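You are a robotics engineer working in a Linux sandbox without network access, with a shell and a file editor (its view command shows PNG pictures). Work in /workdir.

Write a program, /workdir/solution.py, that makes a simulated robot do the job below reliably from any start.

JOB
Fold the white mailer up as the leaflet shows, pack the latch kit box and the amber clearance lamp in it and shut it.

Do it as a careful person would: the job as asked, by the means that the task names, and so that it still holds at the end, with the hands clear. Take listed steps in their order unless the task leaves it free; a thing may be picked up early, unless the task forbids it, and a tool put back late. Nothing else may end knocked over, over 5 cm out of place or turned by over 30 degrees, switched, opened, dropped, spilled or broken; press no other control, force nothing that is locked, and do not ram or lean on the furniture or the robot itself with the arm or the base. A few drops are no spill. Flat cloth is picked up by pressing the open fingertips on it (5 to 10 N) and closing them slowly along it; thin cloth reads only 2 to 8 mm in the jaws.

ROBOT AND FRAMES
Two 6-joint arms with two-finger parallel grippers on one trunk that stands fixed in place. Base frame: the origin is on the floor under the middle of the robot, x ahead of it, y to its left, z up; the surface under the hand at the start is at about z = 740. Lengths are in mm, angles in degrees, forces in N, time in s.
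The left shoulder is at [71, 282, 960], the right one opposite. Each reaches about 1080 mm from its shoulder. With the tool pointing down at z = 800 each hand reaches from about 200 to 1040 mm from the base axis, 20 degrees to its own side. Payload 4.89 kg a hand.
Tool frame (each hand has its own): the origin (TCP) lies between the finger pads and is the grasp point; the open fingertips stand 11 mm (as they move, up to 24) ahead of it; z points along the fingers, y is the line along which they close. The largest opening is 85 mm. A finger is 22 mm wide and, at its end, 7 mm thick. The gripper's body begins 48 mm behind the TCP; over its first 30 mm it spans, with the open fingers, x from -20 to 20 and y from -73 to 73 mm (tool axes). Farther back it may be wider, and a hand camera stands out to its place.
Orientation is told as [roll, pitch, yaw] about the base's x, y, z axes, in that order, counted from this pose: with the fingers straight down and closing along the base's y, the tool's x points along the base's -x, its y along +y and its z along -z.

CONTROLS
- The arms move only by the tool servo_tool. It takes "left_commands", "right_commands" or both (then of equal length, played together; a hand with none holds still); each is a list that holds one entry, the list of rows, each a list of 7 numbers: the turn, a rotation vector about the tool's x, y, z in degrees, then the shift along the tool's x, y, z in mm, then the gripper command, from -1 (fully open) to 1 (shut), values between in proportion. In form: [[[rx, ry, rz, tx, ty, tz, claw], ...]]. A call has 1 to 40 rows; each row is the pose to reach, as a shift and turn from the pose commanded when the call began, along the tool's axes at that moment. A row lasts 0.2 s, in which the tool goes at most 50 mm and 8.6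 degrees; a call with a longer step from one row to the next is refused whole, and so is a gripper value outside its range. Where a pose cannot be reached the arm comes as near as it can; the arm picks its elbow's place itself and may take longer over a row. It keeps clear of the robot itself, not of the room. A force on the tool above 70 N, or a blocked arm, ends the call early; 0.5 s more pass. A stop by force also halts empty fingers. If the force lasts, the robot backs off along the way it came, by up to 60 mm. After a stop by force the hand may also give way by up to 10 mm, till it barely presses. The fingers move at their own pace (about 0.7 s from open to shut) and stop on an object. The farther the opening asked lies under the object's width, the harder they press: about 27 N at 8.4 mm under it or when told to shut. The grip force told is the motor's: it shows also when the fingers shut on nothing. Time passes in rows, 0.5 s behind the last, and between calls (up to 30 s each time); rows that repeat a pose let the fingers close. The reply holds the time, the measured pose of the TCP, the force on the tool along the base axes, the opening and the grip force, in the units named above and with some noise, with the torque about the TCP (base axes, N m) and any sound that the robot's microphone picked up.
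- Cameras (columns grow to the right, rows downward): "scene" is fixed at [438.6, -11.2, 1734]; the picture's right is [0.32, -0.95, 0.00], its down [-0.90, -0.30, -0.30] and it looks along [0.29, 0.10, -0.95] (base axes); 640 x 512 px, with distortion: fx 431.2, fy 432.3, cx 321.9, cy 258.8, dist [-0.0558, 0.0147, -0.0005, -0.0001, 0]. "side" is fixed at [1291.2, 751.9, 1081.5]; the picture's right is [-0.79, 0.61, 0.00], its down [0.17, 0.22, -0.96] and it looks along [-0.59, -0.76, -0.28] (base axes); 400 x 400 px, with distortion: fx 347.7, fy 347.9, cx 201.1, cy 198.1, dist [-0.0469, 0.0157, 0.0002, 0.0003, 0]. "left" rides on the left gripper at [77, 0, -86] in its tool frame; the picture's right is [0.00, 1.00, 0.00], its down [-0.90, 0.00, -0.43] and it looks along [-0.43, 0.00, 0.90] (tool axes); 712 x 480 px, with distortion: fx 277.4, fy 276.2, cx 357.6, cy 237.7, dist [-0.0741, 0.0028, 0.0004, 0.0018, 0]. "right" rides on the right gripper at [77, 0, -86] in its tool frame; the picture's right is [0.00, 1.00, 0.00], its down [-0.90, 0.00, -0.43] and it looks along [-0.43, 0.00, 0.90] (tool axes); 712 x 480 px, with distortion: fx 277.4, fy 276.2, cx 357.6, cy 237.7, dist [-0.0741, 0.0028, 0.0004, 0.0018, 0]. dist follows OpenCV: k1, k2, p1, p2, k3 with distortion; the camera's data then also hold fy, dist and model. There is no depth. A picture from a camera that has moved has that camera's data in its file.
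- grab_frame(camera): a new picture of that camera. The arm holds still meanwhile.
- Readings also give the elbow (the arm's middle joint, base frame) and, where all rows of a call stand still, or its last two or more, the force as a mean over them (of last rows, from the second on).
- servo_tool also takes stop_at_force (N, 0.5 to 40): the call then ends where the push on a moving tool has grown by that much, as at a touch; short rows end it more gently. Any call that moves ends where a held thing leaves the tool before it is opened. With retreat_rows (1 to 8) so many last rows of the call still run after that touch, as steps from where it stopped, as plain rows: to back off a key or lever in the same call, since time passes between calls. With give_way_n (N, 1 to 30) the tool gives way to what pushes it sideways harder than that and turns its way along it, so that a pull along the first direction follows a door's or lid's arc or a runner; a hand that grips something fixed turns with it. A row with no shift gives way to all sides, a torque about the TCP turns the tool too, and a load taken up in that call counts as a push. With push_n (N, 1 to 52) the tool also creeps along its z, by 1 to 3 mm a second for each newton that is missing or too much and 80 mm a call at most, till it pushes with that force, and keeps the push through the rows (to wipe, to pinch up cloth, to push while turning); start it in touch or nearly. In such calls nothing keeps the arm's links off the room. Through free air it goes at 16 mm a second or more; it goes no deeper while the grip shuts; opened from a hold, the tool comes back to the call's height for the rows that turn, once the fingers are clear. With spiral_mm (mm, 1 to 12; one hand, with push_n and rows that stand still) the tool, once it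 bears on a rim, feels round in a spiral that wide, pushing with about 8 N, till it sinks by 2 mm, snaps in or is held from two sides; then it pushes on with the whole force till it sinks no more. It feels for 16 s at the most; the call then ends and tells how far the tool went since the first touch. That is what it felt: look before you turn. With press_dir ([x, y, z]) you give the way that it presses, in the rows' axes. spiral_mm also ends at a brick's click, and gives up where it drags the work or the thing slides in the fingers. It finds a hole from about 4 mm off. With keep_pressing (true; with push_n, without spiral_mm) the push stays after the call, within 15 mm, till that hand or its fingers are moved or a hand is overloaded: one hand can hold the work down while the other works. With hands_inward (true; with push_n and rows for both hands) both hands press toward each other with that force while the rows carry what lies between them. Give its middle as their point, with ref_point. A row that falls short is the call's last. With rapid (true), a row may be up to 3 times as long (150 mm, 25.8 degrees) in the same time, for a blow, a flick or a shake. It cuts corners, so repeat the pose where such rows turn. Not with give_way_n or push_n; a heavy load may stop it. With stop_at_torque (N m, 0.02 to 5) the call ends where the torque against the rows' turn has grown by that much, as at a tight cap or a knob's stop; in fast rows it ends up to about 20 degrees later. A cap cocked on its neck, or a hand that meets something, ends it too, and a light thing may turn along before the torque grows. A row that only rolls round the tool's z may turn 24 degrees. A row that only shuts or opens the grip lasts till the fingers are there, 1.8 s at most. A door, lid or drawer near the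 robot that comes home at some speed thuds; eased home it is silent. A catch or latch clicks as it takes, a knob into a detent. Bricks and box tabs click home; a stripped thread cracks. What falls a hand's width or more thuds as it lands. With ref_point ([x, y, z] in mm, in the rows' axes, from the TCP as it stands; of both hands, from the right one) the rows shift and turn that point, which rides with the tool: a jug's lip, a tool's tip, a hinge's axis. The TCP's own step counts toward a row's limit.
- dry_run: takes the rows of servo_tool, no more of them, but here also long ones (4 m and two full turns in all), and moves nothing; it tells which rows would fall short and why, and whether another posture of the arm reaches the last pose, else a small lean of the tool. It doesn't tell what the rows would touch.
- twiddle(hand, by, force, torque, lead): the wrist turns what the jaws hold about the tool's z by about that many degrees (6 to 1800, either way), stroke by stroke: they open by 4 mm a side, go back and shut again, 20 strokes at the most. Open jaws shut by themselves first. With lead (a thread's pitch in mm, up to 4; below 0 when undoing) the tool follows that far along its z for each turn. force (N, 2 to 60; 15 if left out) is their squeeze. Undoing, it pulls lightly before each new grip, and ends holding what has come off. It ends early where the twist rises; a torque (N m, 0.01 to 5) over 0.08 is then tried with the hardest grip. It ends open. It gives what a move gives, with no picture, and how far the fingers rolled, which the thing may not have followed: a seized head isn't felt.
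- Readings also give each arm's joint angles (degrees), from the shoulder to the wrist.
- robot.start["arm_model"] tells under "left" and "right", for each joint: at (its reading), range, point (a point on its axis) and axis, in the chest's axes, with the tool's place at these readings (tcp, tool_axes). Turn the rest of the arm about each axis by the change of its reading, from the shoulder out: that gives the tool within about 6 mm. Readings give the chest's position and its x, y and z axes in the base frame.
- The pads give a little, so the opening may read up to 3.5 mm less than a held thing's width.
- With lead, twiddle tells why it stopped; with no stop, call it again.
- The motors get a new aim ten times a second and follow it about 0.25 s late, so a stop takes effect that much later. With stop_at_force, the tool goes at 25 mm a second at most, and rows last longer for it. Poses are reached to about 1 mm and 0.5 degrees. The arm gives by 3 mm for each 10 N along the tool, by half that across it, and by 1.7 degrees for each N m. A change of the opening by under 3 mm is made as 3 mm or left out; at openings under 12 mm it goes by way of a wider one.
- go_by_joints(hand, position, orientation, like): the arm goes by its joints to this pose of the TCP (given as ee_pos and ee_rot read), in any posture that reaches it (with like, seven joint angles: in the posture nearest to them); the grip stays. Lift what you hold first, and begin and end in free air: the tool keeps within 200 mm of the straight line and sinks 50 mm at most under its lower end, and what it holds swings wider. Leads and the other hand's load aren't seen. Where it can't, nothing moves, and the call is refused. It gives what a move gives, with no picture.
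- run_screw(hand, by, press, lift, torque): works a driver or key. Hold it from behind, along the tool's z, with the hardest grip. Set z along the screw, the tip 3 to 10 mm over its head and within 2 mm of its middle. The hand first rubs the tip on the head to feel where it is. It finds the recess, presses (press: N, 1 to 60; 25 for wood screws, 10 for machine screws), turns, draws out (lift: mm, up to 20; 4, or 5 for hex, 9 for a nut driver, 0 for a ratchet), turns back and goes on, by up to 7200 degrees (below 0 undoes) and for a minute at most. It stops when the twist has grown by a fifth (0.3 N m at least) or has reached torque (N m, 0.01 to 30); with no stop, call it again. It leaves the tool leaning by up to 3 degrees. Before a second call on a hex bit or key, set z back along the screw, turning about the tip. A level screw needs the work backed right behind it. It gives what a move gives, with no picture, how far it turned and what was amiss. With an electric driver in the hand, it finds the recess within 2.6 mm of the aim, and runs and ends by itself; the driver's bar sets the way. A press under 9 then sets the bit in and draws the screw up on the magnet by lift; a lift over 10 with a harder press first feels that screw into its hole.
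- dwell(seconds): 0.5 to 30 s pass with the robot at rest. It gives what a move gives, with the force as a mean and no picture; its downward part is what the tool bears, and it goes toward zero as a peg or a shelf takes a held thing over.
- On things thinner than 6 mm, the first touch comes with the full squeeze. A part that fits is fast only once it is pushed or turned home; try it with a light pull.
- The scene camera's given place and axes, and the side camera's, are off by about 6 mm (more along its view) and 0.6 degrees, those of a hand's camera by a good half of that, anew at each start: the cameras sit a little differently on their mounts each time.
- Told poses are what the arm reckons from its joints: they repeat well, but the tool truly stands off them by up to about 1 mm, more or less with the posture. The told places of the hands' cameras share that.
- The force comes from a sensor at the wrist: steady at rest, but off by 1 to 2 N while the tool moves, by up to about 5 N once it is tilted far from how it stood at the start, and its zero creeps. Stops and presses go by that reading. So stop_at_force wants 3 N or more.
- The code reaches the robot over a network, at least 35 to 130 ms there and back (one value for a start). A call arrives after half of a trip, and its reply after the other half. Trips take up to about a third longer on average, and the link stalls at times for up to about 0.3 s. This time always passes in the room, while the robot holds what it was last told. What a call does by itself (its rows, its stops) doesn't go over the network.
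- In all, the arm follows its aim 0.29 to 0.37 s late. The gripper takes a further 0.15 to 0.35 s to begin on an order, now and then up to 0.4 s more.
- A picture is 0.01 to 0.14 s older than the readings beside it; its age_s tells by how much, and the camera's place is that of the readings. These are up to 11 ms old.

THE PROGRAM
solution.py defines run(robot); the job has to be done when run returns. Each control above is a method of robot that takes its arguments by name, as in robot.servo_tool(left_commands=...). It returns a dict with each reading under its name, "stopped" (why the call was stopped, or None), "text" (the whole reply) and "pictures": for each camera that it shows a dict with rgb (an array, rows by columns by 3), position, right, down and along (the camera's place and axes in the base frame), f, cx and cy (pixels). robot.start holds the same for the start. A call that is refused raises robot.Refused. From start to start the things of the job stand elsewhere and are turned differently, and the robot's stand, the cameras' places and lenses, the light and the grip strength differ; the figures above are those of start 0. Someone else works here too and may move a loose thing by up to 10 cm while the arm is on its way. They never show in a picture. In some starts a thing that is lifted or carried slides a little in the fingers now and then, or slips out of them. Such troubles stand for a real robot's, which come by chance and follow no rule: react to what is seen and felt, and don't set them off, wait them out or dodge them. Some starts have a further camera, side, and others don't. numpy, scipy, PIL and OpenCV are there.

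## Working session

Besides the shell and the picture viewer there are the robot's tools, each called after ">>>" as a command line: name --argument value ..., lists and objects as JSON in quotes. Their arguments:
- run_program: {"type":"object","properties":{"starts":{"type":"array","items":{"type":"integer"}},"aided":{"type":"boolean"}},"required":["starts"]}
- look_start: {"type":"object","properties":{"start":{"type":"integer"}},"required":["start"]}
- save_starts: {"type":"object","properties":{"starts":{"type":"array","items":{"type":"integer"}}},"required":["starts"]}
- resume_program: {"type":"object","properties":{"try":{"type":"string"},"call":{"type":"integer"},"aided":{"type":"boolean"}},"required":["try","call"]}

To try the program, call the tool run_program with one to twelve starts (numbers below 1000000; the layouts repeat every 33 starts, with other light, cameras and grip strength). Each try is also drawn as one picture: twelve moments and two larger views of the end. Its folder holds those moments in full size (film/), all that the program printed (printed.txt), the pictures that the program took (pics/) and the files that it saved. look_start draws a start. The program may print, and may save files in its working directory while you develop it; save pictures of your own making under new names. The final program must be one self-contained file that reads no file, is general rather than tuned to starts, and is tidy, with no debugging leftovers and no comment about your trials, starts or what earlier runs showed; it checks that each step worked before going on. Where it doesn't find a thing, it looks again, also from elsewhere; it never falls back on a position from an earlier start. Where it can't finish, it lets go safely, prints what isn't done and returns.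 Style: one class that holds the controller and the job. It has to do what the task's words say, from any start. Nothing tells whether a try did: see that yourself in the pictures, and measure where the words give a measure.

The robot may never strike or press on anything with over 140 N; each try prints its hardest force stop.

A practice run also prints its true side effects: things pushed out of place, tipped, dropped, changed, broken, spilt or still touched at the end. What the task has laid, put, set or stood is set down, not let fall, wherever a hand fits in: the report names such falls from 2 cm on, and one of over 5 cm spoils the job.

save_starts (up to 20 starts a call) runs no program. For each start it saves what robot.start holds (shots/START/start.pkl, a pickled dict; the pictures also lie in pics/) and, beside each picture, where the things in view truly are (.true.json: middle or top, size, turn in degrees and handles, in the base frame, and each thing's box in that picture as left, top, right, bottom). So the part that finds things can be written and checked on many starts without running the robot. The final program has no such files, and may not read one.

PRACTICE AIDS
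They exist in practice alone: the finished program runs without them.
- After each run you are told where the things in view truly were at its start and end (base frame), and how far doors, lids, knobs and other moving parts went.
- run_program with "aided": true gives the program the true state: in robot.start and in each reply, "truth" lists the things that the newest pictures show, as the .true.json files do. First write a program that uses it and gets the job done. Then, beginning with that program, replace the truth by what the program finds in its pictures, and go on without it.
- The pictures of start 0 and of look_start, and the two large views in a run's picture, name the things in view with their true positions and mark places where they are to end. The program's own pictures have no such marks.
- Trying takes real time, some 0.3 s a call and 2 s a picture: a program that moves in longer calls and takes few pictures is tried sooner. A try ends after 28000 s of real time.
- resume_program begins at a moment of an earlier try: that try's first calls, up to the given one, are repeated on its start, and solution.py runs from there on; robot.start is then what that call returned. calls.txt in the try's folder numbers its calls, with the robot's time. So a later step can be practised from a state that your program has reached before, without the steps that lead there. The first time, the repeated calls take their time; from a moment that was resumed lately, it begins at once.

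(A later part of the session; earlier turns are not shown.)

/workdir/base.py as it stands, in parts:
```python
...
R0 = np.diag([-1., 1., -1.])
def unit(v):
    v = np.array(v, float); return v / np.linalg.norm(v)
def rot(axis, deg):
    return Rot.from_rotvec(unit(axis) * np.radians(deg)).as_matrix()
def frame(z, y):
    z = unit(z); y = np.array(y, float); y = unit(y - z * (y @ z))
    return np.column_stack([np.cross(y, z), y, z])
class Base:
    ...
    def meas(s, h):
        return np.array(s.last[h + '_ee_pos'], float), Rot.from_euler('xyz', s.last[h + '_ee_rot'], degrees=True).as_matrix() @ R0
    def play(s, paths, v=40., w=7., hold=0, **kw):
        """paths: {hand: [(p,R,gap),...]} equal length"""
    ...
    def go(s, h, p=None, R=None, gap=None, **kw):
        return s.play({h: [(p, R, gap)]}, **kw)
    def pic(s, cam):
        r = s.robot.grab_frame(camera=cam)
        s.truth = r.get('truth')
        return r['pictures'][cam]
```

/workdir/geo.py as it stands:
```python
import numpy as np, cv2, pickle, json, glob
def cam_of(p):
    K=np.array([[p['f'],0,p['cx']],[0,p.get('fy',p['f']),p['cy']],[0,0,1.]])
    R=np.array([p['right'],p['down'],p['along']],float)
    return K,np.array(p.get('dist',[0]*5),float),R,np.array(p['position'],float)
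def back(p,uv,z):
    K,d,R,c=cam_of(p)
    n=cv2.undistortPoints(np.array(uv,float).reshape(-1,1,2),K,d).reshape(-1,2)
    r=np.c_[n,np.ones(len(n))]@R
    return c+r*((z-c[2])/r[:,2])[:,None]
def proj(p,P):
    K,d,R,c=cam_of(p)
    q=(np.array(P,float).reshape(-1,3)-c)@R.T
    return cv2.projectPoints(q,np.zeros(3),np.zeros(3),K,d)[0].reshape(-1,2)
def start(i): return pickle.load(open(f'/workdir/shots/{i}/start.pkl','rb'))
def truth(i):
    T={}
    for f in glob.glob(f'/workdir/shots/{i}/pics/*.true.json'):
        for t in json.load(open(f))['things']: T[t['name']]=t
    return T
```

>>> run_program --starts '[0]' --aided true

```text
start 0: the program ran to its end; ended at 16 s after 13 calls; force stops 0; side effects: none; picture: runs/003_start0/film.png
truly, at the start (base frame, mm): white mailer middle [728.0, 112.0, 741.0], turned -115.0 degrees; latch kit box middle [972.0, 298.0, 749.0], turned -121.0 degrees; white mailer inside top [732.0, 110.0, 743.0], turned -115.0 degrees; amber clearance lamp middle [506.0, -120.0, 749.0], turned -150.0 degrees; white mailer right inner wall middle [645.0, -63.0, 741.0], turned to 0.0 degrees (shut 90.0, open 0.0); white mailer left front ear middle [701.0, 251.0, 741.0], turned to -0.0 degrees (shut 90.0, open 0.0); white mailer right wall top middle [660.0, -32.0, 741.0], turned to 0.0 degrees (shut 90.0, open 0.0); white mailer right outer wall middle [675.0, -1.0, 741.0], turned to -0.0 degrees (shut 90.0, open 0.0); white mailer right front ear middle [604.0, 45.0, 741.0], turned to -0.0 degrees (shut 90.0, open 0.0); white mailer left wall top middle [797.0, 257.0, 741.0], turned to 0.0 degrees (shut 90.0, open 0.0); white mailer left inner wall middle [812.0, 287.0, 741.0], turned to 0.0 degrees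 (shut 90.0, open 0.0); white mailer left outer wall middle [782.0, 225.0, 741.0], turned to -0.0 degrees (shut 90.0, open 0.0); white mailer front wall middle [651.0, 149.0, 741.0], turned to 0.0 degrees (shut 90.0, open 0.0); white mailer right back ear middle [756.0, -27.0, 741.0], turned to 0.0 degrees (shut 90.0, open 0.0); brown bullet plug middle [656.0, -372.0, 746.0], turned 45.0 degrees; brown bullet plug middle [634.0, -395.0, 746.0], turned 45.0 degrees
truly, at the end (base frame, mm): white mailer middle [728.0, 112.0, 741.0], turned -115.0 degrees; latch kit box middle [972.0, 298.0, 749.0], turned -121.0 degrees; white mailer inside top [732.0, 110.0, 743.0], turned -115.0 degrees; amber clearance lamp middle [506.0, -120.0, 749.0], turned -150.0 degrees; white mailer back wall middle [806.0, 75.0, 741.0], turned to -0.0 degrees (shut 90.0, open 0.0); white mailer lid middle [881.0, 39.0, 741.0], turned to -0.0 degrees (shut 90.0, open 0.0); white mailer right back ear middle [756.0, -27.0, 741.0], turned to 0.0 degrees (shut 90.0, open 0.0); white mailer right lid wing middle [837.0, -56.0, 741.0], turned to 0.0 degrees (shut 90.0, open 0.0); white mailer right outer wall middle [675.0, -1.0, 741.0], turned to -0.0 degrees (shut 90.0, open 0.0); white mailer left back ear middle [853.0, 179.0, 741.0], turned to 0.0 degrees (shut 90.0, open 0.0); white mailer left lid wing middle [927.0, 134.0, 741.0], turned to 0.0 degrees (shut 90.0, open 0.0); white mailer tuck flap middle [954.0, 5.0, 741.0], turned to -0.0 degrees (shut 90.0, open 0.0); white mailer right wall top middle [660.0, -32.0, 741.0], turned to 0.0 degrees (shut 90.0, open 0.0); white mailer left outer wall middle [782.0, 225.0, 741.0], turned to -0.0 degrees (shut 90.0, open 0.0); white mailer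 front wall middle [651.0, 149.0, 741.0], turned to 0.0 degrees (shut 90.0, open 0.0); white mailer right inner wall middle [645.0, -63.0, 741.0], turned to 0.0 degrees (shut 90.0, open 0.0)
truly, parts that move: white mailer right inner wall turns from 90 (shut) to 0 (open) degrees: 0 at the start, 0 to 0 on the way, 0 at the end; white mailer left front ear turns from 90 (shut) to 0 (open) degrees: -0 at the start, -0 to -0 on the way, -0 at the end; white mailer right wall top turns from 90 (shut) to 0 (open) degrees: 0 at the start, 0 to 0 on the way, 0 at the end; white mailer right outer wall turns from 90 (shut) to 0 (open) degrees: -0 at the start, -0 to -0 on the way, -0 at the end; white mailer right front ear turns from 90 (shut) to 0 (open) degrees: -0 at the start, -0 to -0 on the way, -0 at the end; white mailer left wall top turns from 90 (shut) to 0 (open) degrees: 0 at the start, 0 to 0 on the way, 0 at the end; white mailer left inner wall turns from 90 (shut) to 0 (open) degrees: 0 at the start, 0 to 0 on the way, 0 at the end; white mailer left outer wall turns from 90 (shut) to 0 (open) degrees: -0 at the start, -0 to -0 on the way, -0 at the end
outer wall', 'centre': [675.0, -1.0, 741.0], 'moves': 'turns', 'axis': [-0.9, 0.43, 0.0], 'pivot': [688.0, 28.0, 741.0], 'now': -0.0, 'shut_open': [90.0, 0.0]}, {'name': 'white mailer left back ear', 'centre': [853.0, 179.0, 741.0], 'handles': [[857.0, 197.0, 741.0]], 'moves': 'turns', 'axis': [0.9, -0.43, 0.0], 'pivot': [845.0, 156.0, 741.0], 'now': 0.0, 'shut_open': [90.0, 0.0]}, {'name': 'white mailer left lid wing', 'centre': [927.0, 134.0, 741.0], 'handles': [[946.0, 151.0, 741.0]], 'moves': 'turns', 'axis': [0.9, -0.43, 0.0], 'pivot': [915.0, 114.0, 741.0], 'now': 0.0, 'shut_open': [90.0, 0.0]}, {'name':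 'white mailer tuck flap', 'centre': [954.0, 5.0, 741.0], 'handles': [[972.0, -4.0, 741.0]], 'moves': 'turns', 'axis': [-0.43, -0.9, 0.0], 'pivot': [929.0, 17.0, 741.0], 'now': -0.0, 'shut_open': [90.0, 0.0]}, {'name': 'white mailer right wall top', 'centre': [660.0, -32.0, 741.0], 'moves': 'turns', 'axis': [-0.9, 0.43, 0.0], 'pivot': [661.0, -29.0, 741.0], 'now': 0.0, 'shut_open': [90.0, 0.0]}, {'name': 'white mailer left outer wall', 'centre': [782.0, 225.0, 741.0], 'moves': 'turns', 'axis': [0.9, -0.43, 0.0], 'pivot': [768.0, 196.0, 741.0], 'now': -0.0, 'shut_open': [90.0, 0.0]}, {'name': 'white mailer front wall', 'centre': [651.0, 149.0, 741.0], 'moves': 'turns', 'axis': [0.43, 0.9, 0.0], 'pivot': [680.0, 135.0, 741.0], 'now': 0.0, 'shut_open': [90.0, 0.0]}, {'name': 'white mailer right inner wall', 'centre': [645.0, -63.0, 741.0], 'handles': [[635.0, -84.0, 741.0]], 'moves': 'turns', 'axis': [-0.9, 0.43, 0.0], 'pivot': [658.0, -35.0, 741.0], 'now': 0.0, 'shut_open': [90.0, 0.0]}]
clock: 15.6
left_ee_pos: [801.4, 50.4, 811.6]
left_ee_rot: [0.8, 20.4, -20.2]
left_force: [0.1, -0.7, 0.2]
left_ft_torque: [0.06, 0.01, -0.09]
left_finger_gap: 85.3
left_grasp_force: 0.1
left_joint angles: [17.7, 81.5, 0.0, 1.2, 62.3, 91.7, -2.3]
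left_elbow: [458.1, 286.0, 1023.1]
left hand out of reach, approached as far as the arm can: row 4 (row 4: joint 3 at its end (1 is at the shoulder); short by 39.0 mm and 0.0 degrees)
right_ee_pos: [559.8, -249.8, 1050.2]
right_ee_rot: [0.0, 0.0, 0.1]
right_force: [0.6, -0.4, 0.1]
right_ft_torque: [0.07, 0.1, 0.0]
right_finger_gap: 85.3
right_grasp_force: 0.1
right_joint angles: [4.1, 4.0, 0.0, 99.5, 103.6, 90.0, 4.0]
right_elbow: [89.0, -410.9, 1384.1]
left joints allow a turn about the tool's z of: [170.0, -170.0]
chest position: [0.2, -0.2, 960.1]
chest axes: [[1.0, 0.0, 0.0001], [0.0, 1.0, 0.0001], [-0.0001, -0.0001, 1.0]]
```

```bash
cd /workdir; ls -R runs/003_start0 | head -60; head -c 1500 runs/003_start0/printed.txt; cat runs/003_start0/calls.txt | cut -c1-200
```

```text
runs/003_start0:
calls.txt
film
film.png
pics
printed.txt
solution.py

runs/003_start0/film:
00_0s.png
01_0s.png
02_8s.png
03_8s.png
04_8s.png
05_8s.png
06_14s.png
07_14s.png
08_14s.png
09_14s.png
10_16s.png
11_16s.png

runs/003_start0/pics:
000_left.json
000_left.png
000_right.json
000_right.png
000_scene.json
000_scene.png
000_side.json
000_side.png
002_right.json
002_right.png
004_right.json
004_right.png
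008_left.json
008_left.png
010_left.json
010_left.png
013_left.json
013_left.png
015_left.json
015_left.png
/workdir/runs/003_start0 ['.link', 'solution.py', 'printed.txt', 'pics']
['stopped', 'text', 'clock', 'left_ee_pos', 'left_ee_rot', 'left_force', 'left_ft_torque', 'left_finger_gap', 'left_grasp_force', 'left_joint angles', 'left_elbow', 'right_ee_pos', 'right_ee_rot', 'right_force', 'right_ft_torque', 'right_finger_gap', 'right_grasp_force', 'right_joint angles', 'right_elbow', 'chest position', 'chest axes', 'truth', 'pictures', 'arm_model'] ['Refused', '__class__', '__delattr__', '__dict__', '__dir__', '__doc__', '__eq__', '__firstlineno__', '__format__', '__ge__', '__getattr__', '__getattribute__', '__getstate__', '__gt__', '__hash__', '__init__', '__init_subclass__', '__le__', '__lt__', '__module__', '__ne__', '__new__', '__reduce__', '__reduce_ex__', '__repr__', '__setattr__', '__sizeof__', '__static_attributes__', '__str__', '__subclasshook__', '__weakref__', '_answer', '_n', 'start']
[ 914.2 -104.3 1005.2] clock: 2.9
left_ee_pos: [644.6, 334.0, 1021.2]
left_ee_rot: [0.0, 0.0, 0.0]
left_force: [0.3, 0.1, 0.2]
left_ft_torque: [0.0, 0.03, -0.01]
left_finger_gap: 85.3
left_grasp_force: 0.1
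left_joint angles: [-4.7, 13.5, 0.0, 92.8, 106.3, 90.0, -4.7]
left_elbow: [158.9, 421.1, 1372.9]
right_ee_pos: [913.9, -104.1, 1004.6]
right_ee_rot: [-0.1, -24.4, -49.2]
right_force: [0.3, 0.1, -0.8]
right_ft_torque: [-0.03, 0.0, -0.03]
right_finger_gap: 85.3
right_grasp_force: 0.1
right_joint angles: [17.7, 65.4, 0.0, 14.2, 89.6, 112.4, 64.9]
right_elbow: [426.0, -296.1, 1137.3]
right 1 2.9 s servo_tool
2 3.0 s grab_frame
3 4.3 s servo_tool
4 4.4 s grab_frame
5 7.5 s servo_tool
6 10.1 s servo_tool
7 10.2 s grab_frame
8 12.0 s servo_tool
9 12.1 s grab_frame
10 13.7 s servo_tool
11 13.8 s grab_frame
12 15.6 s servo_tool
13 15.7 s grab_frame
```

View /workdir/runs/003_start0/film.png

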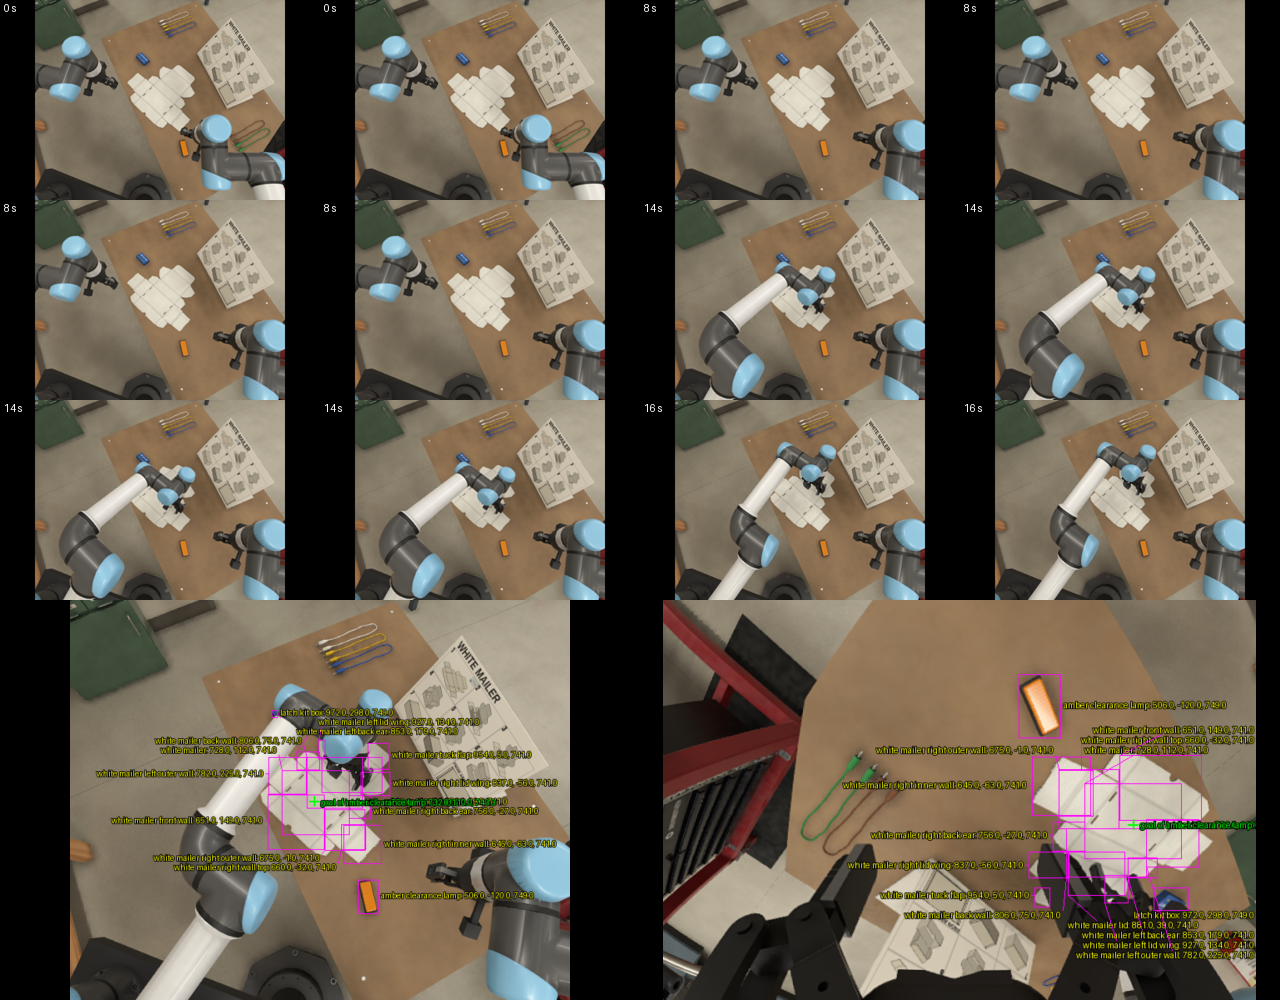

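```bash
cd /workdir; python3 -c "
import cv2,numpy as np
d='runs/003_start0/pics/'
a=cv2.rotate(cv2.imread(d+'002_right.png'),cv2.ROTATE_180);b=cv2.rotate(cv2.imread(d+'004_right.png'),cv2.ROTATE_180)
cv2.imwrite('v/a.png',cv2.resize(np.hstack([a,b]),None,fx=1.3,fy=1.3,interpolation=cv2.INTER_CUBIC))
ims=[cv2.imread(d+f'{k:03d}_left.png') for k in (8,10,13,15)]
cv2.imwrite('v/b.png',np.vstack([np.hstack(ims[:2]),np.hstack(ims[2:])]))
"
```

```text
(no output)
```

View /workdir/v/a.png

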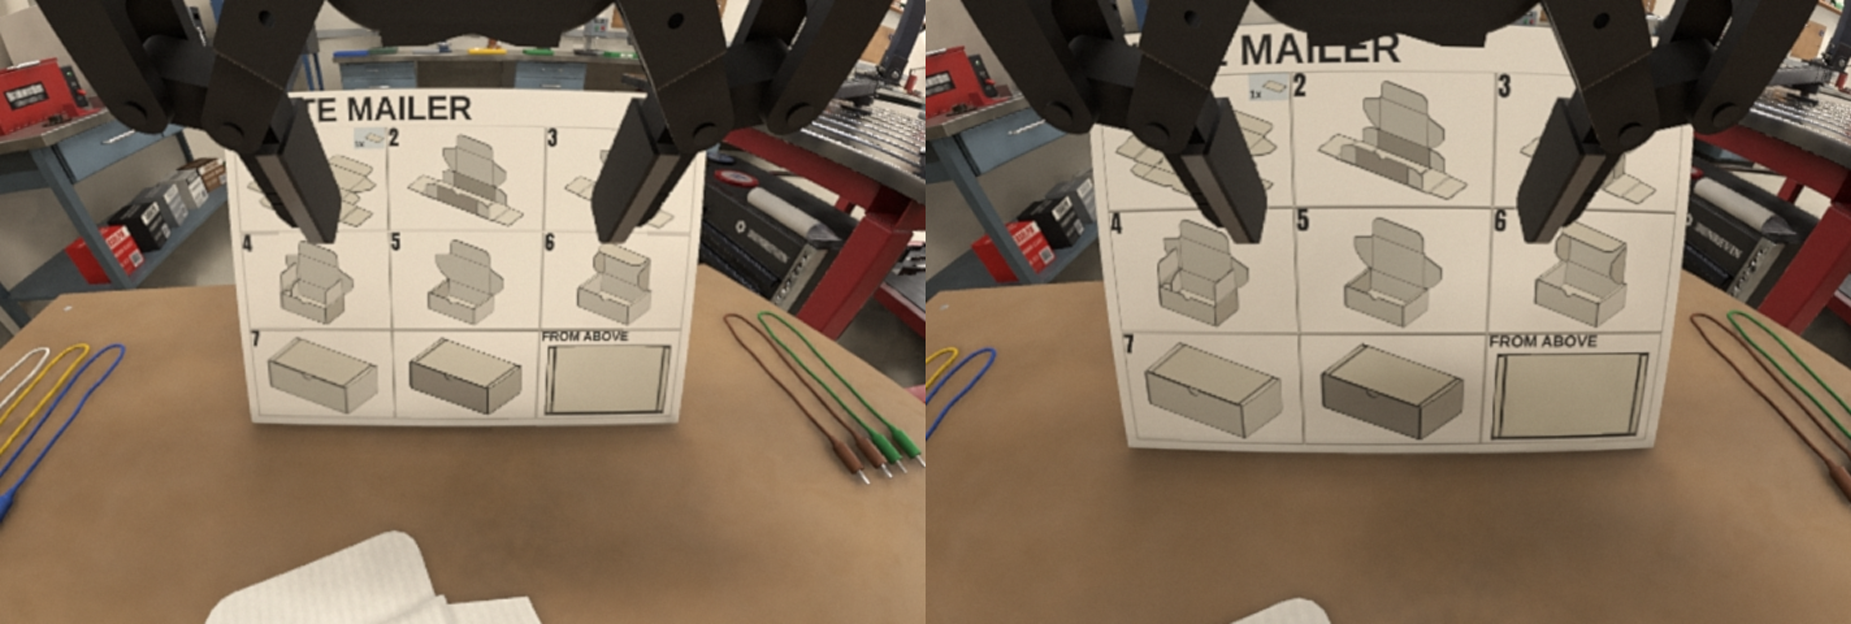

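View /workdir/v/b.png

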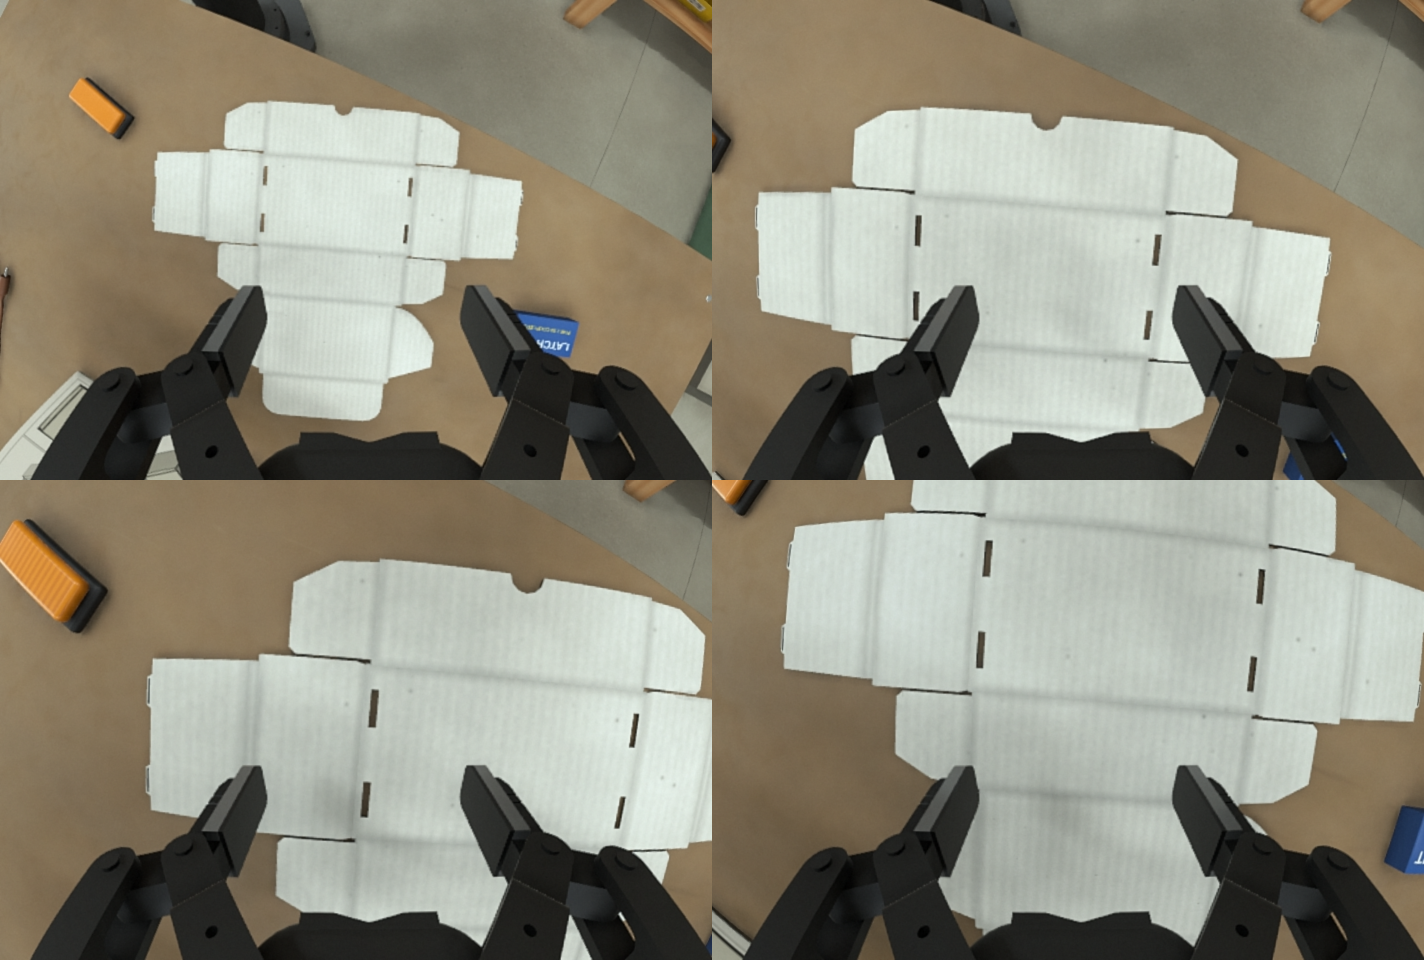

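```bash
cd /workdir; cat >> geo.py <<'E'
def load(path):
    p=json.load(open(path[:-4]+'.json')); p['rgb']=cv2.imread(path)[:,:,::-1]; return p
def ortho(p,c,yaw,z,box,s=3):
    x=np.arange(box[0],box[1],1/s); y=np.arange(box[3],box[2],-1/s)
    X,Y=np.meshgrid(x,y); a=np.radians(yaw)
    P=np.stack([c[0]+X*np.cos(a)-Y*np.sin(a),c[1]+X*np.sin(a)+Y*np.cos(a),X*0+z],-1)
    K,d,R,cc=cam_of(p); q=(P-cc)@R.T; n=q[...,:2]/q[...,2:]
    r2=(n**2).sum(-1); f=1+d[0]*r2+d[1]*r2**2
    u=n[...,0]*f+2*d[2]*n[...,0]*n[...,1]+d[3]*(r2+2*n[...,0]**2); v=n[...,1]*f+d[2]*(r2+2*n[...,1]**2)+2*d[3]*n[...,0]*n[...,1]
    return cv2.remap(np.ascontiguousarray(p['rgb'][:,:,::-1]),(u*K[0,0]+K[0,2]).astype('f4'),(v*K[1,1]+K[1,2]).astype('f4'),cv2.INTER_CUBIC)
E
python3 -c "
from geo import *
box=(-240,240,-130,300);s=3
im=ortho(load('runs/003_start0/pics/008_left.png'),(728,112),-115.3,742.7,box,s)
for x in range(-240,240,20): cv2.line(im,((x-box[0])*s,0),((x-box[0])*s,2000),(255,150,0) if x%100 else (0,0,255),1); cv2.putText(im,str(x),((x-box[0])*s+2,12),0,.4,(0,0,0))
for y in range(-120,300,20): cv2.line(im,(0,(box[3]-y)*s),(2000,(box[3]-y)*s),(255,150,0) if y%100 else (0,0,255),1); cv2.putText(im,str(y),(2,(box[3]-y)*s-2),0,.4,(0,0,0))
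cv2.imwrite('v/a.png',im)
b=cv2.rotate(cv2.imread('runs/003_start0/pics/004_right.png'),cv2.ROTATE_180)
cv2.imwrite('v/b.png',cv2.resize(b[40:350,130:600],None,fx=3,fy=3,interpolation=cv2.INTER_CUBIC))
"
```

```text
(no output)
```

View /workdir/v/a.png

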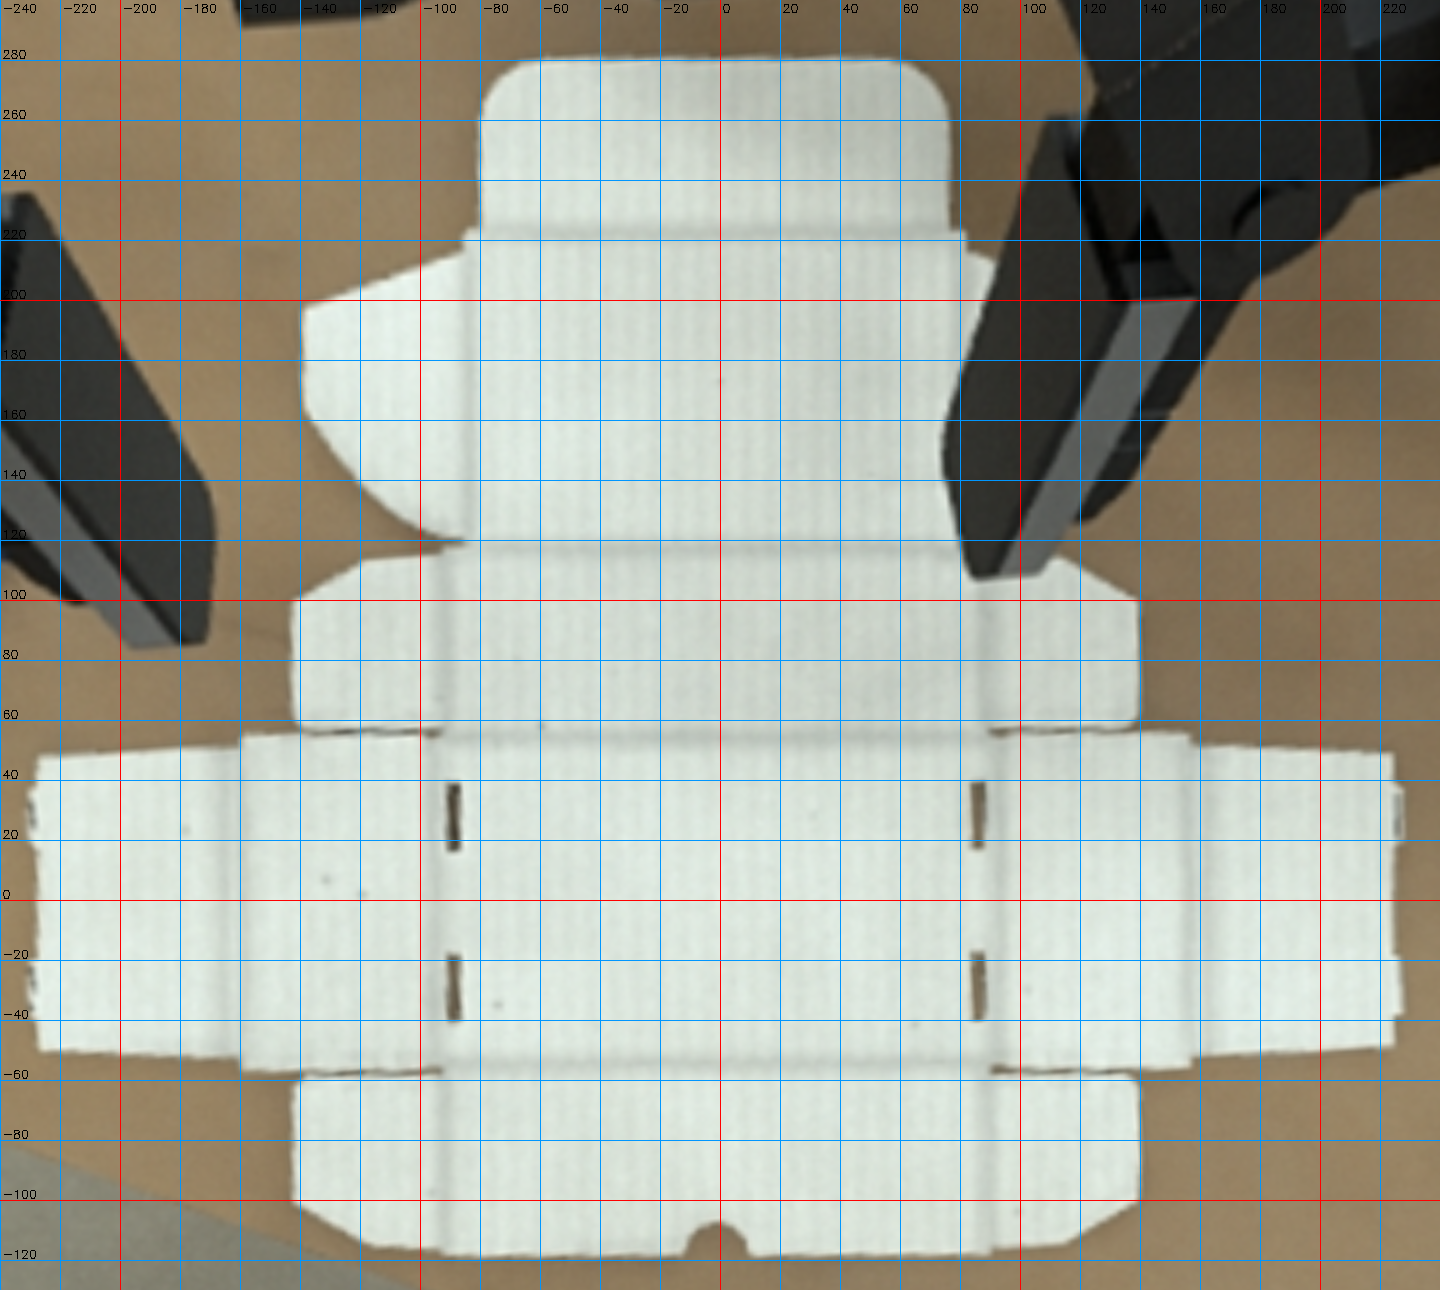

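View /workdir/v/b.png

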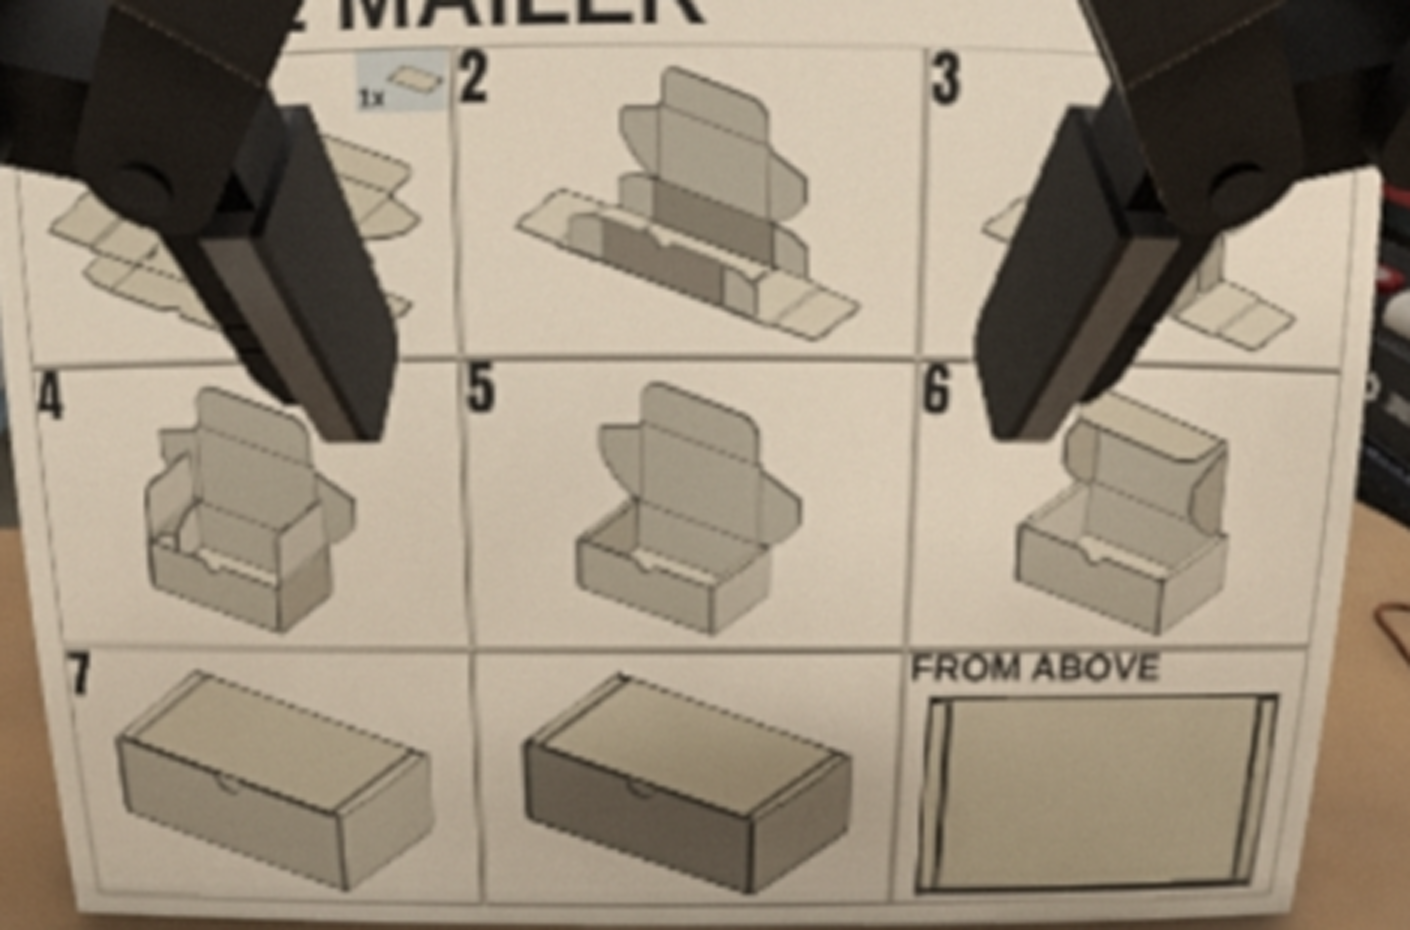

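```bash
cd /workdir; pip list 2>/dev/null | head -40; which gcc g++ cc; cat > kin.py <<'E'
import numpy as np, pickle
from scipy.spatial.transform import Rotation as Rot
from base import rot, unit, frame, R0
S=pickle.load(open('/workdir/shots/0/start.pkl','rb'))
def rod(a,t):
    K=np.array([[0,-a[2],a[1]],[a[2],0,-a[0]],[-a[1],a[0],0]]); return np.eye(3)+np.sin(t)*K+(1-np.cos(t))*K@K
class Arm:
    def __init__(s,h):
        m=S['arm_model'][h]; k=[0,1,3,4,5,6]; c=np.array(S['chest position'])
        s.q0=np.array(m['at'])[k]; s.rng=np.array(m['range'])[k]; s.pt=np.array(m['point'])[k]+c; s.ax=np.array([unit(m['axis'][i]) for i in k])
        s.tcp=np.array(m['tcp'])+c; s.R=np.array(m['tool_axes']).T
    def fk(s,q):
        R=np.eye(3); t=np.zeros(3); P=[];A=[]
        for i in range(6):
            P.append(R@s.pt[i]+t); A.append(R@s.ax[i])
            Ri=rod(s.ax[i],np.radians(q[i]-s.q0[i])); t=R@(s.pt[i]-Ri@s.pt[i])+t; R=R@Ri
        return R@s.tcp+t,R@s.R,np.array(P),np.array(A)
    def ik(s,p,R,q=None):
        q=s.q0.copy() if q is None else np.array(q,float)
        for it in range(60):
            p1,R1,P,A=s.fk(q)
            e=np.r_[(p-p1)/200,Rot.from_matrix(R@R1.T).as_rotvec()]
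            if np.linalg.norm(e)<1e-3: break
            J=np.vstack([np.cross(A,p1-P).T/200,A.T])
            d=J.T@np.linalg.solve(J@J.T+1e-3*np.eye(6),e); d*=min(1,0.3/np.abs(d).max())
            q=np.clip(q+np.degrees(d),s.rng[:,0],s.rng[:,1])
        return q,np.linalg.norm(e)*200
ARM={h:Arm(h) for h in ('left','right')}
if __name__=='__main__':
    np.set_printoptions(precision=1,suppress=True)
    print(ARM['left'].fk([17.7,81.5,1.2,62.3,91.7,-2.3])[0], ARM['right'].fk([17.7, 65.4, 14.2, 89.6, 112.4, 64.9])[0])
    for h in ARM:
      for tilt in (-30,0,20,40):
        out=[]
        for y in (-200,-100,0,100,200,300):
            best=0
            for x in range(500,1150,10):
                d=unit([x-60,y-(420 if h=='left' else -420),0]); z=d*np.sin(np.radians(tilt))+[0,0,-np.cos(np.radians(tilt))]
                R=frame(z,np.cross([0,0,1],d)); q,e=ARM[h].ik(np.array([x,y,742])-z*24,R)
                if e<1 and q[2]>12: best=x
            out.append(best)
        print(h,tilt,out)
E
python3 kin.py
cat > exp.py <<'E'
def ang(s, cam='scene'):
    s.pic(cam)
    print('   ', {t['name'][13:]: t['now'] for t in s.truth if 'now' in t and abs(t['now'])>0.5}, [(t['centre'],t['yaw'],t['tilt']) for t in s.truth if t['name']=='white mailer'])
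def run(robot):
    s = Base(robot)
    c = np.array([728,112,740.]); M = rot([0,0,1],-115.3); ex,ey,ez = M.T
    W = lambda x,y,z: c+M@np.array([x,y,z],float)
    def rep(t):
        l=s.last; print(t, l['stopped'], *[(M.T@(s.meas(h)[0]+s.meas(h)[1][:,2]*24-c), M.T@np.array(l[h+'_force'])) for h in ('left','right')], [x for x in l['text'].split('\n') if ':' not in x or 'sound' in x or 'reach' in x])
    # look at the closed gripper
    s.play({'left':[([600,150,950],frame([0,-1,-0.0],[1,0,0])@rot([0,1,0],25.5),0)],'right':[([600,-40,950],R0,0)]}); rep('look')
    s.pic('left')
    s.go('right',None,rot([0,0,1],-90)@R0); s.pic('left')
    s.go('right',None,None,85,hold=4); s.pic('left')
    Rr = frame(-ez*np.cos(0.7)-ex*np.sin(0.7), -ex)
    Rr = frame(-ez*np.cos(0.7)-ex*np.sin(0.7), ey) if False else frame(-ez*np.cos(0.7)-ex*np.sin(0.7), -ey)
    Rl = frame(-ez, -ex)
    s.play({'left':[(W(-35,-130,120),Rl,0)],'right':[(W(60,20,100)-Rr[:,2]*24,Rr,0)]}); rep('pre')
    s.go('right',W(60,20,20)-Rr[:,2]*24); s.go('right',W(60,20,0)-Rr[:,2]*24,v=1.5,stop_at_force=10); rep('hold')
    s.go('left',W(-35,-133,34)); s.go('left',W(-35,-133,20),v=1,stop_at_force=3); rep('touch')
    z0 = s.meas('left')[0][2]-740+0.6
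    s.go('left',W(-35,-133,z0),hold=2); rep('up')
    s.go('left',W(-35,-122,z0),v=0.6,stop_at_force=3); rep('edge')
    y0 = (M.T@(s.meas('left')[0]-c))[1]
    s.go('left',W(-35,y0+0.5,z0+4),v=1,hold=2); rep('lift'); ang(s,'left')
    s.go('left',W(-35,y0+2,z0+12),v=2,hold=2); rep('lift'); ang(s,'left')
    s.go('left',W(-35,y0+7,z0+20),v=2,hold=2); rep('lift'); ang(s,'left')
    for y,z in ((y0+25,20),(y0+45,30),(-66,40)):
        s.go('left',W(-35,y,z0+z),v=5,hold=2); rep('lift'); ang(s,'left')
    s.go('left',W(-35,-130,z0+40),v=10,hold=2); rep('back'); ang(s,'left')
    robot.dwell(seconds=5); ang(s,'left')
E
cat base.py exp.py > solution.py
```

```text
[801.4  50.  811. ] [ 913.8 -103.9 1004.8]
left -30 [520, 630, 710, 760, 800, 820]
left 0 [740, 820, 880, 920, 950, 970]
left 20 [850, 920, 970, 1010, 1040, 1060]
left 40 [920, 990, 1040, 1070, 1100, 1120]
right -30 [800, 760, 710, 630, 520, 0]
right 0 [950, 920, 870, 820, 740, 630]
right 20 [1040, 1010, 970, 920, 850, 760]
right 40 [1100, 1070, 1040, 990, 920, 840]which: no gcc in (/usr/local/sbin:/usr/local/bin:/usr/sbin:/usr/bin:/sbin:/bin)
which: no g++ in (/usr/local/sbin:/usr/local/bin:/usr/sbin:/usr/bin:/sbin:/bin)
which: no cc in (/usr/local/sbin:/usr/local/bin:/usr/sbin:/usr/bin:/sbin:/bin)
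```

>>> run_program --starts '[0]' --aided true

```text
start 0: the program ran to its end; ended at 54 s after 29 calls; force stops 0; side effects: ml box is still touched; picture: runs/004_start0/film.png
truly, at the start (base frame, mm): white mailer middle [728.0, 112.0, 741.0], turned -115.0 degrees; latch kit box middle [972.0, 298.0, 749.0], turned -121.0 degrees; white mailer inside top [732.0, 110.0, 743.0], turned -115.0 degrees; amber clearance lamp middle [506.0, -120.0, 749.0], turned -150.0 degrees; white mailer right inner wall middle [645.0, -63.0, 741.0], turned to 0.0 degrees (shut 90.0, open 0.0); white mailer left front ear middle [701.0, 251.0, 741.0], turned to -0.0 degrees (shut 90.0, open 0.0); white mailer right wall top middle [660.0, -32.0, 741.0], turned to 0.0 degrees (shut 90.0, open 0.0); white mailer right outer wall middle [675.0, -1.0, 741.0], turned to -0.0 degrees (shut 90.0, open 0.0); white mailer right front ear middle [604.0, 45.0, 741.0], turned to -0.0 degrees (shut 90.0, open 0.0); white mailer left wall top middle [797.0, 257.0, 741.0], turned to 0.0 degrees (shut 90.0, open 0.0); white mailer left inner wall middle [812.0, 287.0, 741.0], turned to 0.0 degrees (shut 90.0, open 0.0); white mailer left outer wall middle [782.0, 225.0, 741.0], turned to -0.0 degrees (shut 90.0, open 0.0); white mailer front wall middle [651.0, 149.0, 741.0], turned to 0.0 degrees (shut 90.0, open 0.0); white mailer right back ear middle [756.0, -27.0, 741.0], turned to 0.0 degrees (shut 90.0, open 0.0); brown bullet plug middle [656.0, -372.0, 746.0], turned 45.0 degrees; brown bullet plug middle [634.0, -395.0, 746.0], turned 45.0 degrees
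truly, at the end (base frame, mm): white mailer middle [733.0, 110.0, 741.0], turned -117.0 degrees; latch kit box middle [972.0, 298.0, 749.0], turned -121.0 degrees; white mailer inside top [736.0, 108.0, 743.0], turned -117.0 degrees; amber clearance lamp middle [506.0, -120.0, 749.0], turned -150.0 degrees; white mailer right outer wall middle [677.0, -1.0, 741.0], turned to 0.0 degrees (shut 90.0, open 0.0); white mailer right back ear middle [757.0, -29.0, 742.0], turned to 0.0 degrees (shut 90.0, open 0.0); white mailer front wall middle [657.0, 149.0, 742.0], turned to 0.0 degrees (shut 90.0, open 0.0); white mailer right wall top middle [661.0, -32.0, 742.0], turned to -0.0 degrees (shut 90.0, open 0.0); white mailer back wall middle [809.0, 72.0, 741.0], turned to -0.0 degrees (shut 90.0, open 0.0); white mailer right front ear middle [607.0, 47.0, 742.0], turned to 0.0 degrees (shut 90.0, open 0.0); white mailer left front ear middle [709.0, 250.0, 742.0], turned to -0.0 degrees (shut 90.0, open 0.0); white mailer right inner wall middle [646.0, -63.0, 741.0], turned to -0.0 degrees (shut 90.0, open 0.0); white mailer right lid wing middle [837.0, -60.0, 741.0], turned to 0.0 degrees (shut 90.0, open 0.0); white mailer lid middle [884.0, 34.0, 741.0], turned to -0.0 degrees (shut 90.0, open 0.0); white mailer left outer wall middle [789.0, 222.0, 741.0], turned to -0.0 degrees (shut 90.0, open 0.0); white mailer left wall top middle [805.0, 253.0, 741.0], turned to 0.0 degrees (shut 90.0, open 0.0)
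truly, parts that move: white mailer right inner wall turns from 90 (shut) to 0 (open) degrees: 0 at the start, 0 to 0 on the way, -0 at the end; white mailer left front ear turns from 90 (shut) to 0 (open) degrees: -0 at the start, -0 to -0 on the way, -0 at the end; white mailer right wall top turns from 90 (shut) to 0 (open) degrees: 0 at the start, 0 to 0 on the way, -0 at the end; white mailer right outer wall turns from 90 (shut) to 0 (open) degrees: -0 at the start, -0 to -0 on the way, 0 at the end; white mailer right front ear turns from 90 (shut) to 0 (open) degrees: -0 at the start, -0 to -0 on the way, 0 at the end; white mailer left wall top turns from 90 (shut) to 0 (open) degrees: 0 at the start, 0 to 0 on the way, 0 at the end; white mailer left inner wall turns from 90 (shut) to 0 (open) degrees: 0 at the start, 0 to 0 on the way, 0 at the end; white mailer left outer wall turns from 90 (shut) to 0 (open) degrees: -0 at the start, -0 to -0 on the way, -0 at the end
look None (array([  40. , -122.6,  200.6]), array([ 0.3,  1. , -5.2])) (array([191.9, -51.4, 186.2]), array([0.7, 0.1, 0.1])) []
pre None (array([ -35.6, -130.1,   96.4]), array([-0.4, -0.3, -0.1])) (array([ 59.9,  19.9, 100.6]), array([ 0.8, -0.5,  2. ])) []
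hold stopped in row 13 (right hand): the force on the tool changed by as much as was asked; the commanded pose now lies on the row's line, as far along as the tool got (array([ -35.6, -130.2,   96.5]), array([-0.3, -0.6, -0.3])) (array([59.6, 19.9,  9.5]), array([ 0.2, -1. ,  4. ])) []
touch stopped in row 14 (left hand): the force on the tool changed by as much as was asked; the commanded pose now lies on the row's line, as far along as the tool got (array([ -36. , -133. ,   -0.2]), array([-0.1, -0.3,  0.5])) (array([59.6, 19.7,  9.6]), array([ 1. , -1.1,  3.6])) []
up None (array([ -34.6, -132.8,    0.1]), array([-1. , -0.6, -0.2])) (array([59.6, 19.7,  9.6]), array([ 0.8, -1.2,  3.7])) []
edge None (array([ -35.3, -122. ,    0.7]), array([-0.2, -1.4,  0. ])) (array([59.7, 19.9,  9.6]), array([1. , 0. , 3.1])) []
lift None (array([ -35.2, -121.8,    4.2]), array([ 0. , -0.1, -0.4])) (array([59.6, 19.9,  9.6]), array([ 0.8, -0.4,  3.2])) []
    {} [([733.0, 110.0, 741.0], -117.0, 0)]
lift None (array([ -35.3, -120.3,   12.8]), array([-0.1, -0.2, -0.3])) (array([59.6, 19.9,  9.6]), array([ 0.9, -0.3,  3.1])) []
    {} [([733.0, 110.0, 741.0], -117.0, 0)]
lift None (array([ -34.8, -114.9,   20.4]), array([-0.5, -0.4, -0.3])) (array([59.6, 19.9,  9.6]), array([ 0.9, -0.3,  3.1])) []
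    {} [([733.0, 110.0, 741.0], -117.0, 0)]
lift None (array([-34.7, -96.8,  20.6]), array([-0.1, -0.8,  0.2])) (array([59.6, 19.9,  9.6]), array([ 0.7, -0.6,  2.8])) []
    {} [([733.0, 110.0, 741.0], -117.0, 0)]
lift None (array([-34.7, -76.7,  31. ]), array([ 0.1, -0.9, -0.8])) (array([59.6, 19.9,  9.6]), array([ 0.7, -0.6,  3.2])) []
    {} [([733.0, 110.0, 741.0], -117.0, 0)]
lift None (array([-35. , -66.3,  40.7]), array([-0. , -0.1, -0.6])) (array([59.6, 19.9,  9.6]), array([ 1. , -0.4,  3.4])) []
    {} [([733.0, 110.0, 741.0], -117.0, 0)]
back None (array([ -35.1, -130.1,   40.9]), array([-0.1,  0. ,  0. ])) (array([59.7, 19.9,  9.6]), array([ 0.9, -0.9,  2. ])) []
    {} [([733.0, 110.0, 741.0], -117.0, 0)]
    {} [([733.0, 110.0, 741.0], -117.0, 0)]
```

```bash
cd /workdir; ls runs/004_start0/pics | grep png | tr '\n' ' '; cat > mont.py <<'E'
import sys,cv2,numpy as np,glob
# mont.py run out cols scale pattern-or-names
run=glob.glob(f'/workdir/runs/{int(sys.argv[1]):03d}_*')[0]; cols=int(sys.argv[2]); sc=float(sys.argv[3])
fs=sorted(glob.glob(run+'/pics/*.png')); fs=[f for f in fs if '/000_' not in f]
sel=sys.argv[4] if len(sys.argv)>4 else ':'
if sel=='film': fs=sorted(glob.glob(run+'/film/*.png'))
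elif ':' in sel: fs=eval(f'fs[{sel}]')
else: fs=[fs[int(k)] for k in sel.split(',')]
ims=[]
for f in fs:
    im=cv2.imread(f)
    if 'side' in f: im=cv2.resize(im[110:330,40:366],(712,480),interpolation=cv2.INTER_CUBIC)
    if 'scene' in f and len(sys.argv)>5:
        x,y=map(int,sys.argv[5].split(',')); im=cv2.resize(im[y-100:y+100,x-148:x+148],(712,480),interpolation=cv2.INTER_CUBIC)
    c=np.zeros((480,712,3),'u1'); im=im[:480,:712]; c[:im.shape[0],:im.shape[1]]=im
    c=cv2.resize(c,None,fx=sc,fy=sc,interpolation=cv2.INTER_AREA); cv2.putText(c,f.split('/')[-1][:-4],(5,18),0,.6,(0,0,255),2); ims.append(c)
while len(ims)%cols: ims.append(ims[0]*0)
cv2.imwrite('/workdir/v/a.png',np.vstack([np.hstack(ims[i:i+cols]) for i in range(0,len(ims),cols)]))
E
python3 mont.py 4 2 1 0,1,2,3
```

```text
000_left.png 000_right.png 000_scene.png 000_side.png 002_left.png 005_left.png 007_left.png 019_left.png 021_left.png 024_left.png 026_left.png 028_left.png 031_left.png 033_left.png 036_left.png 
```

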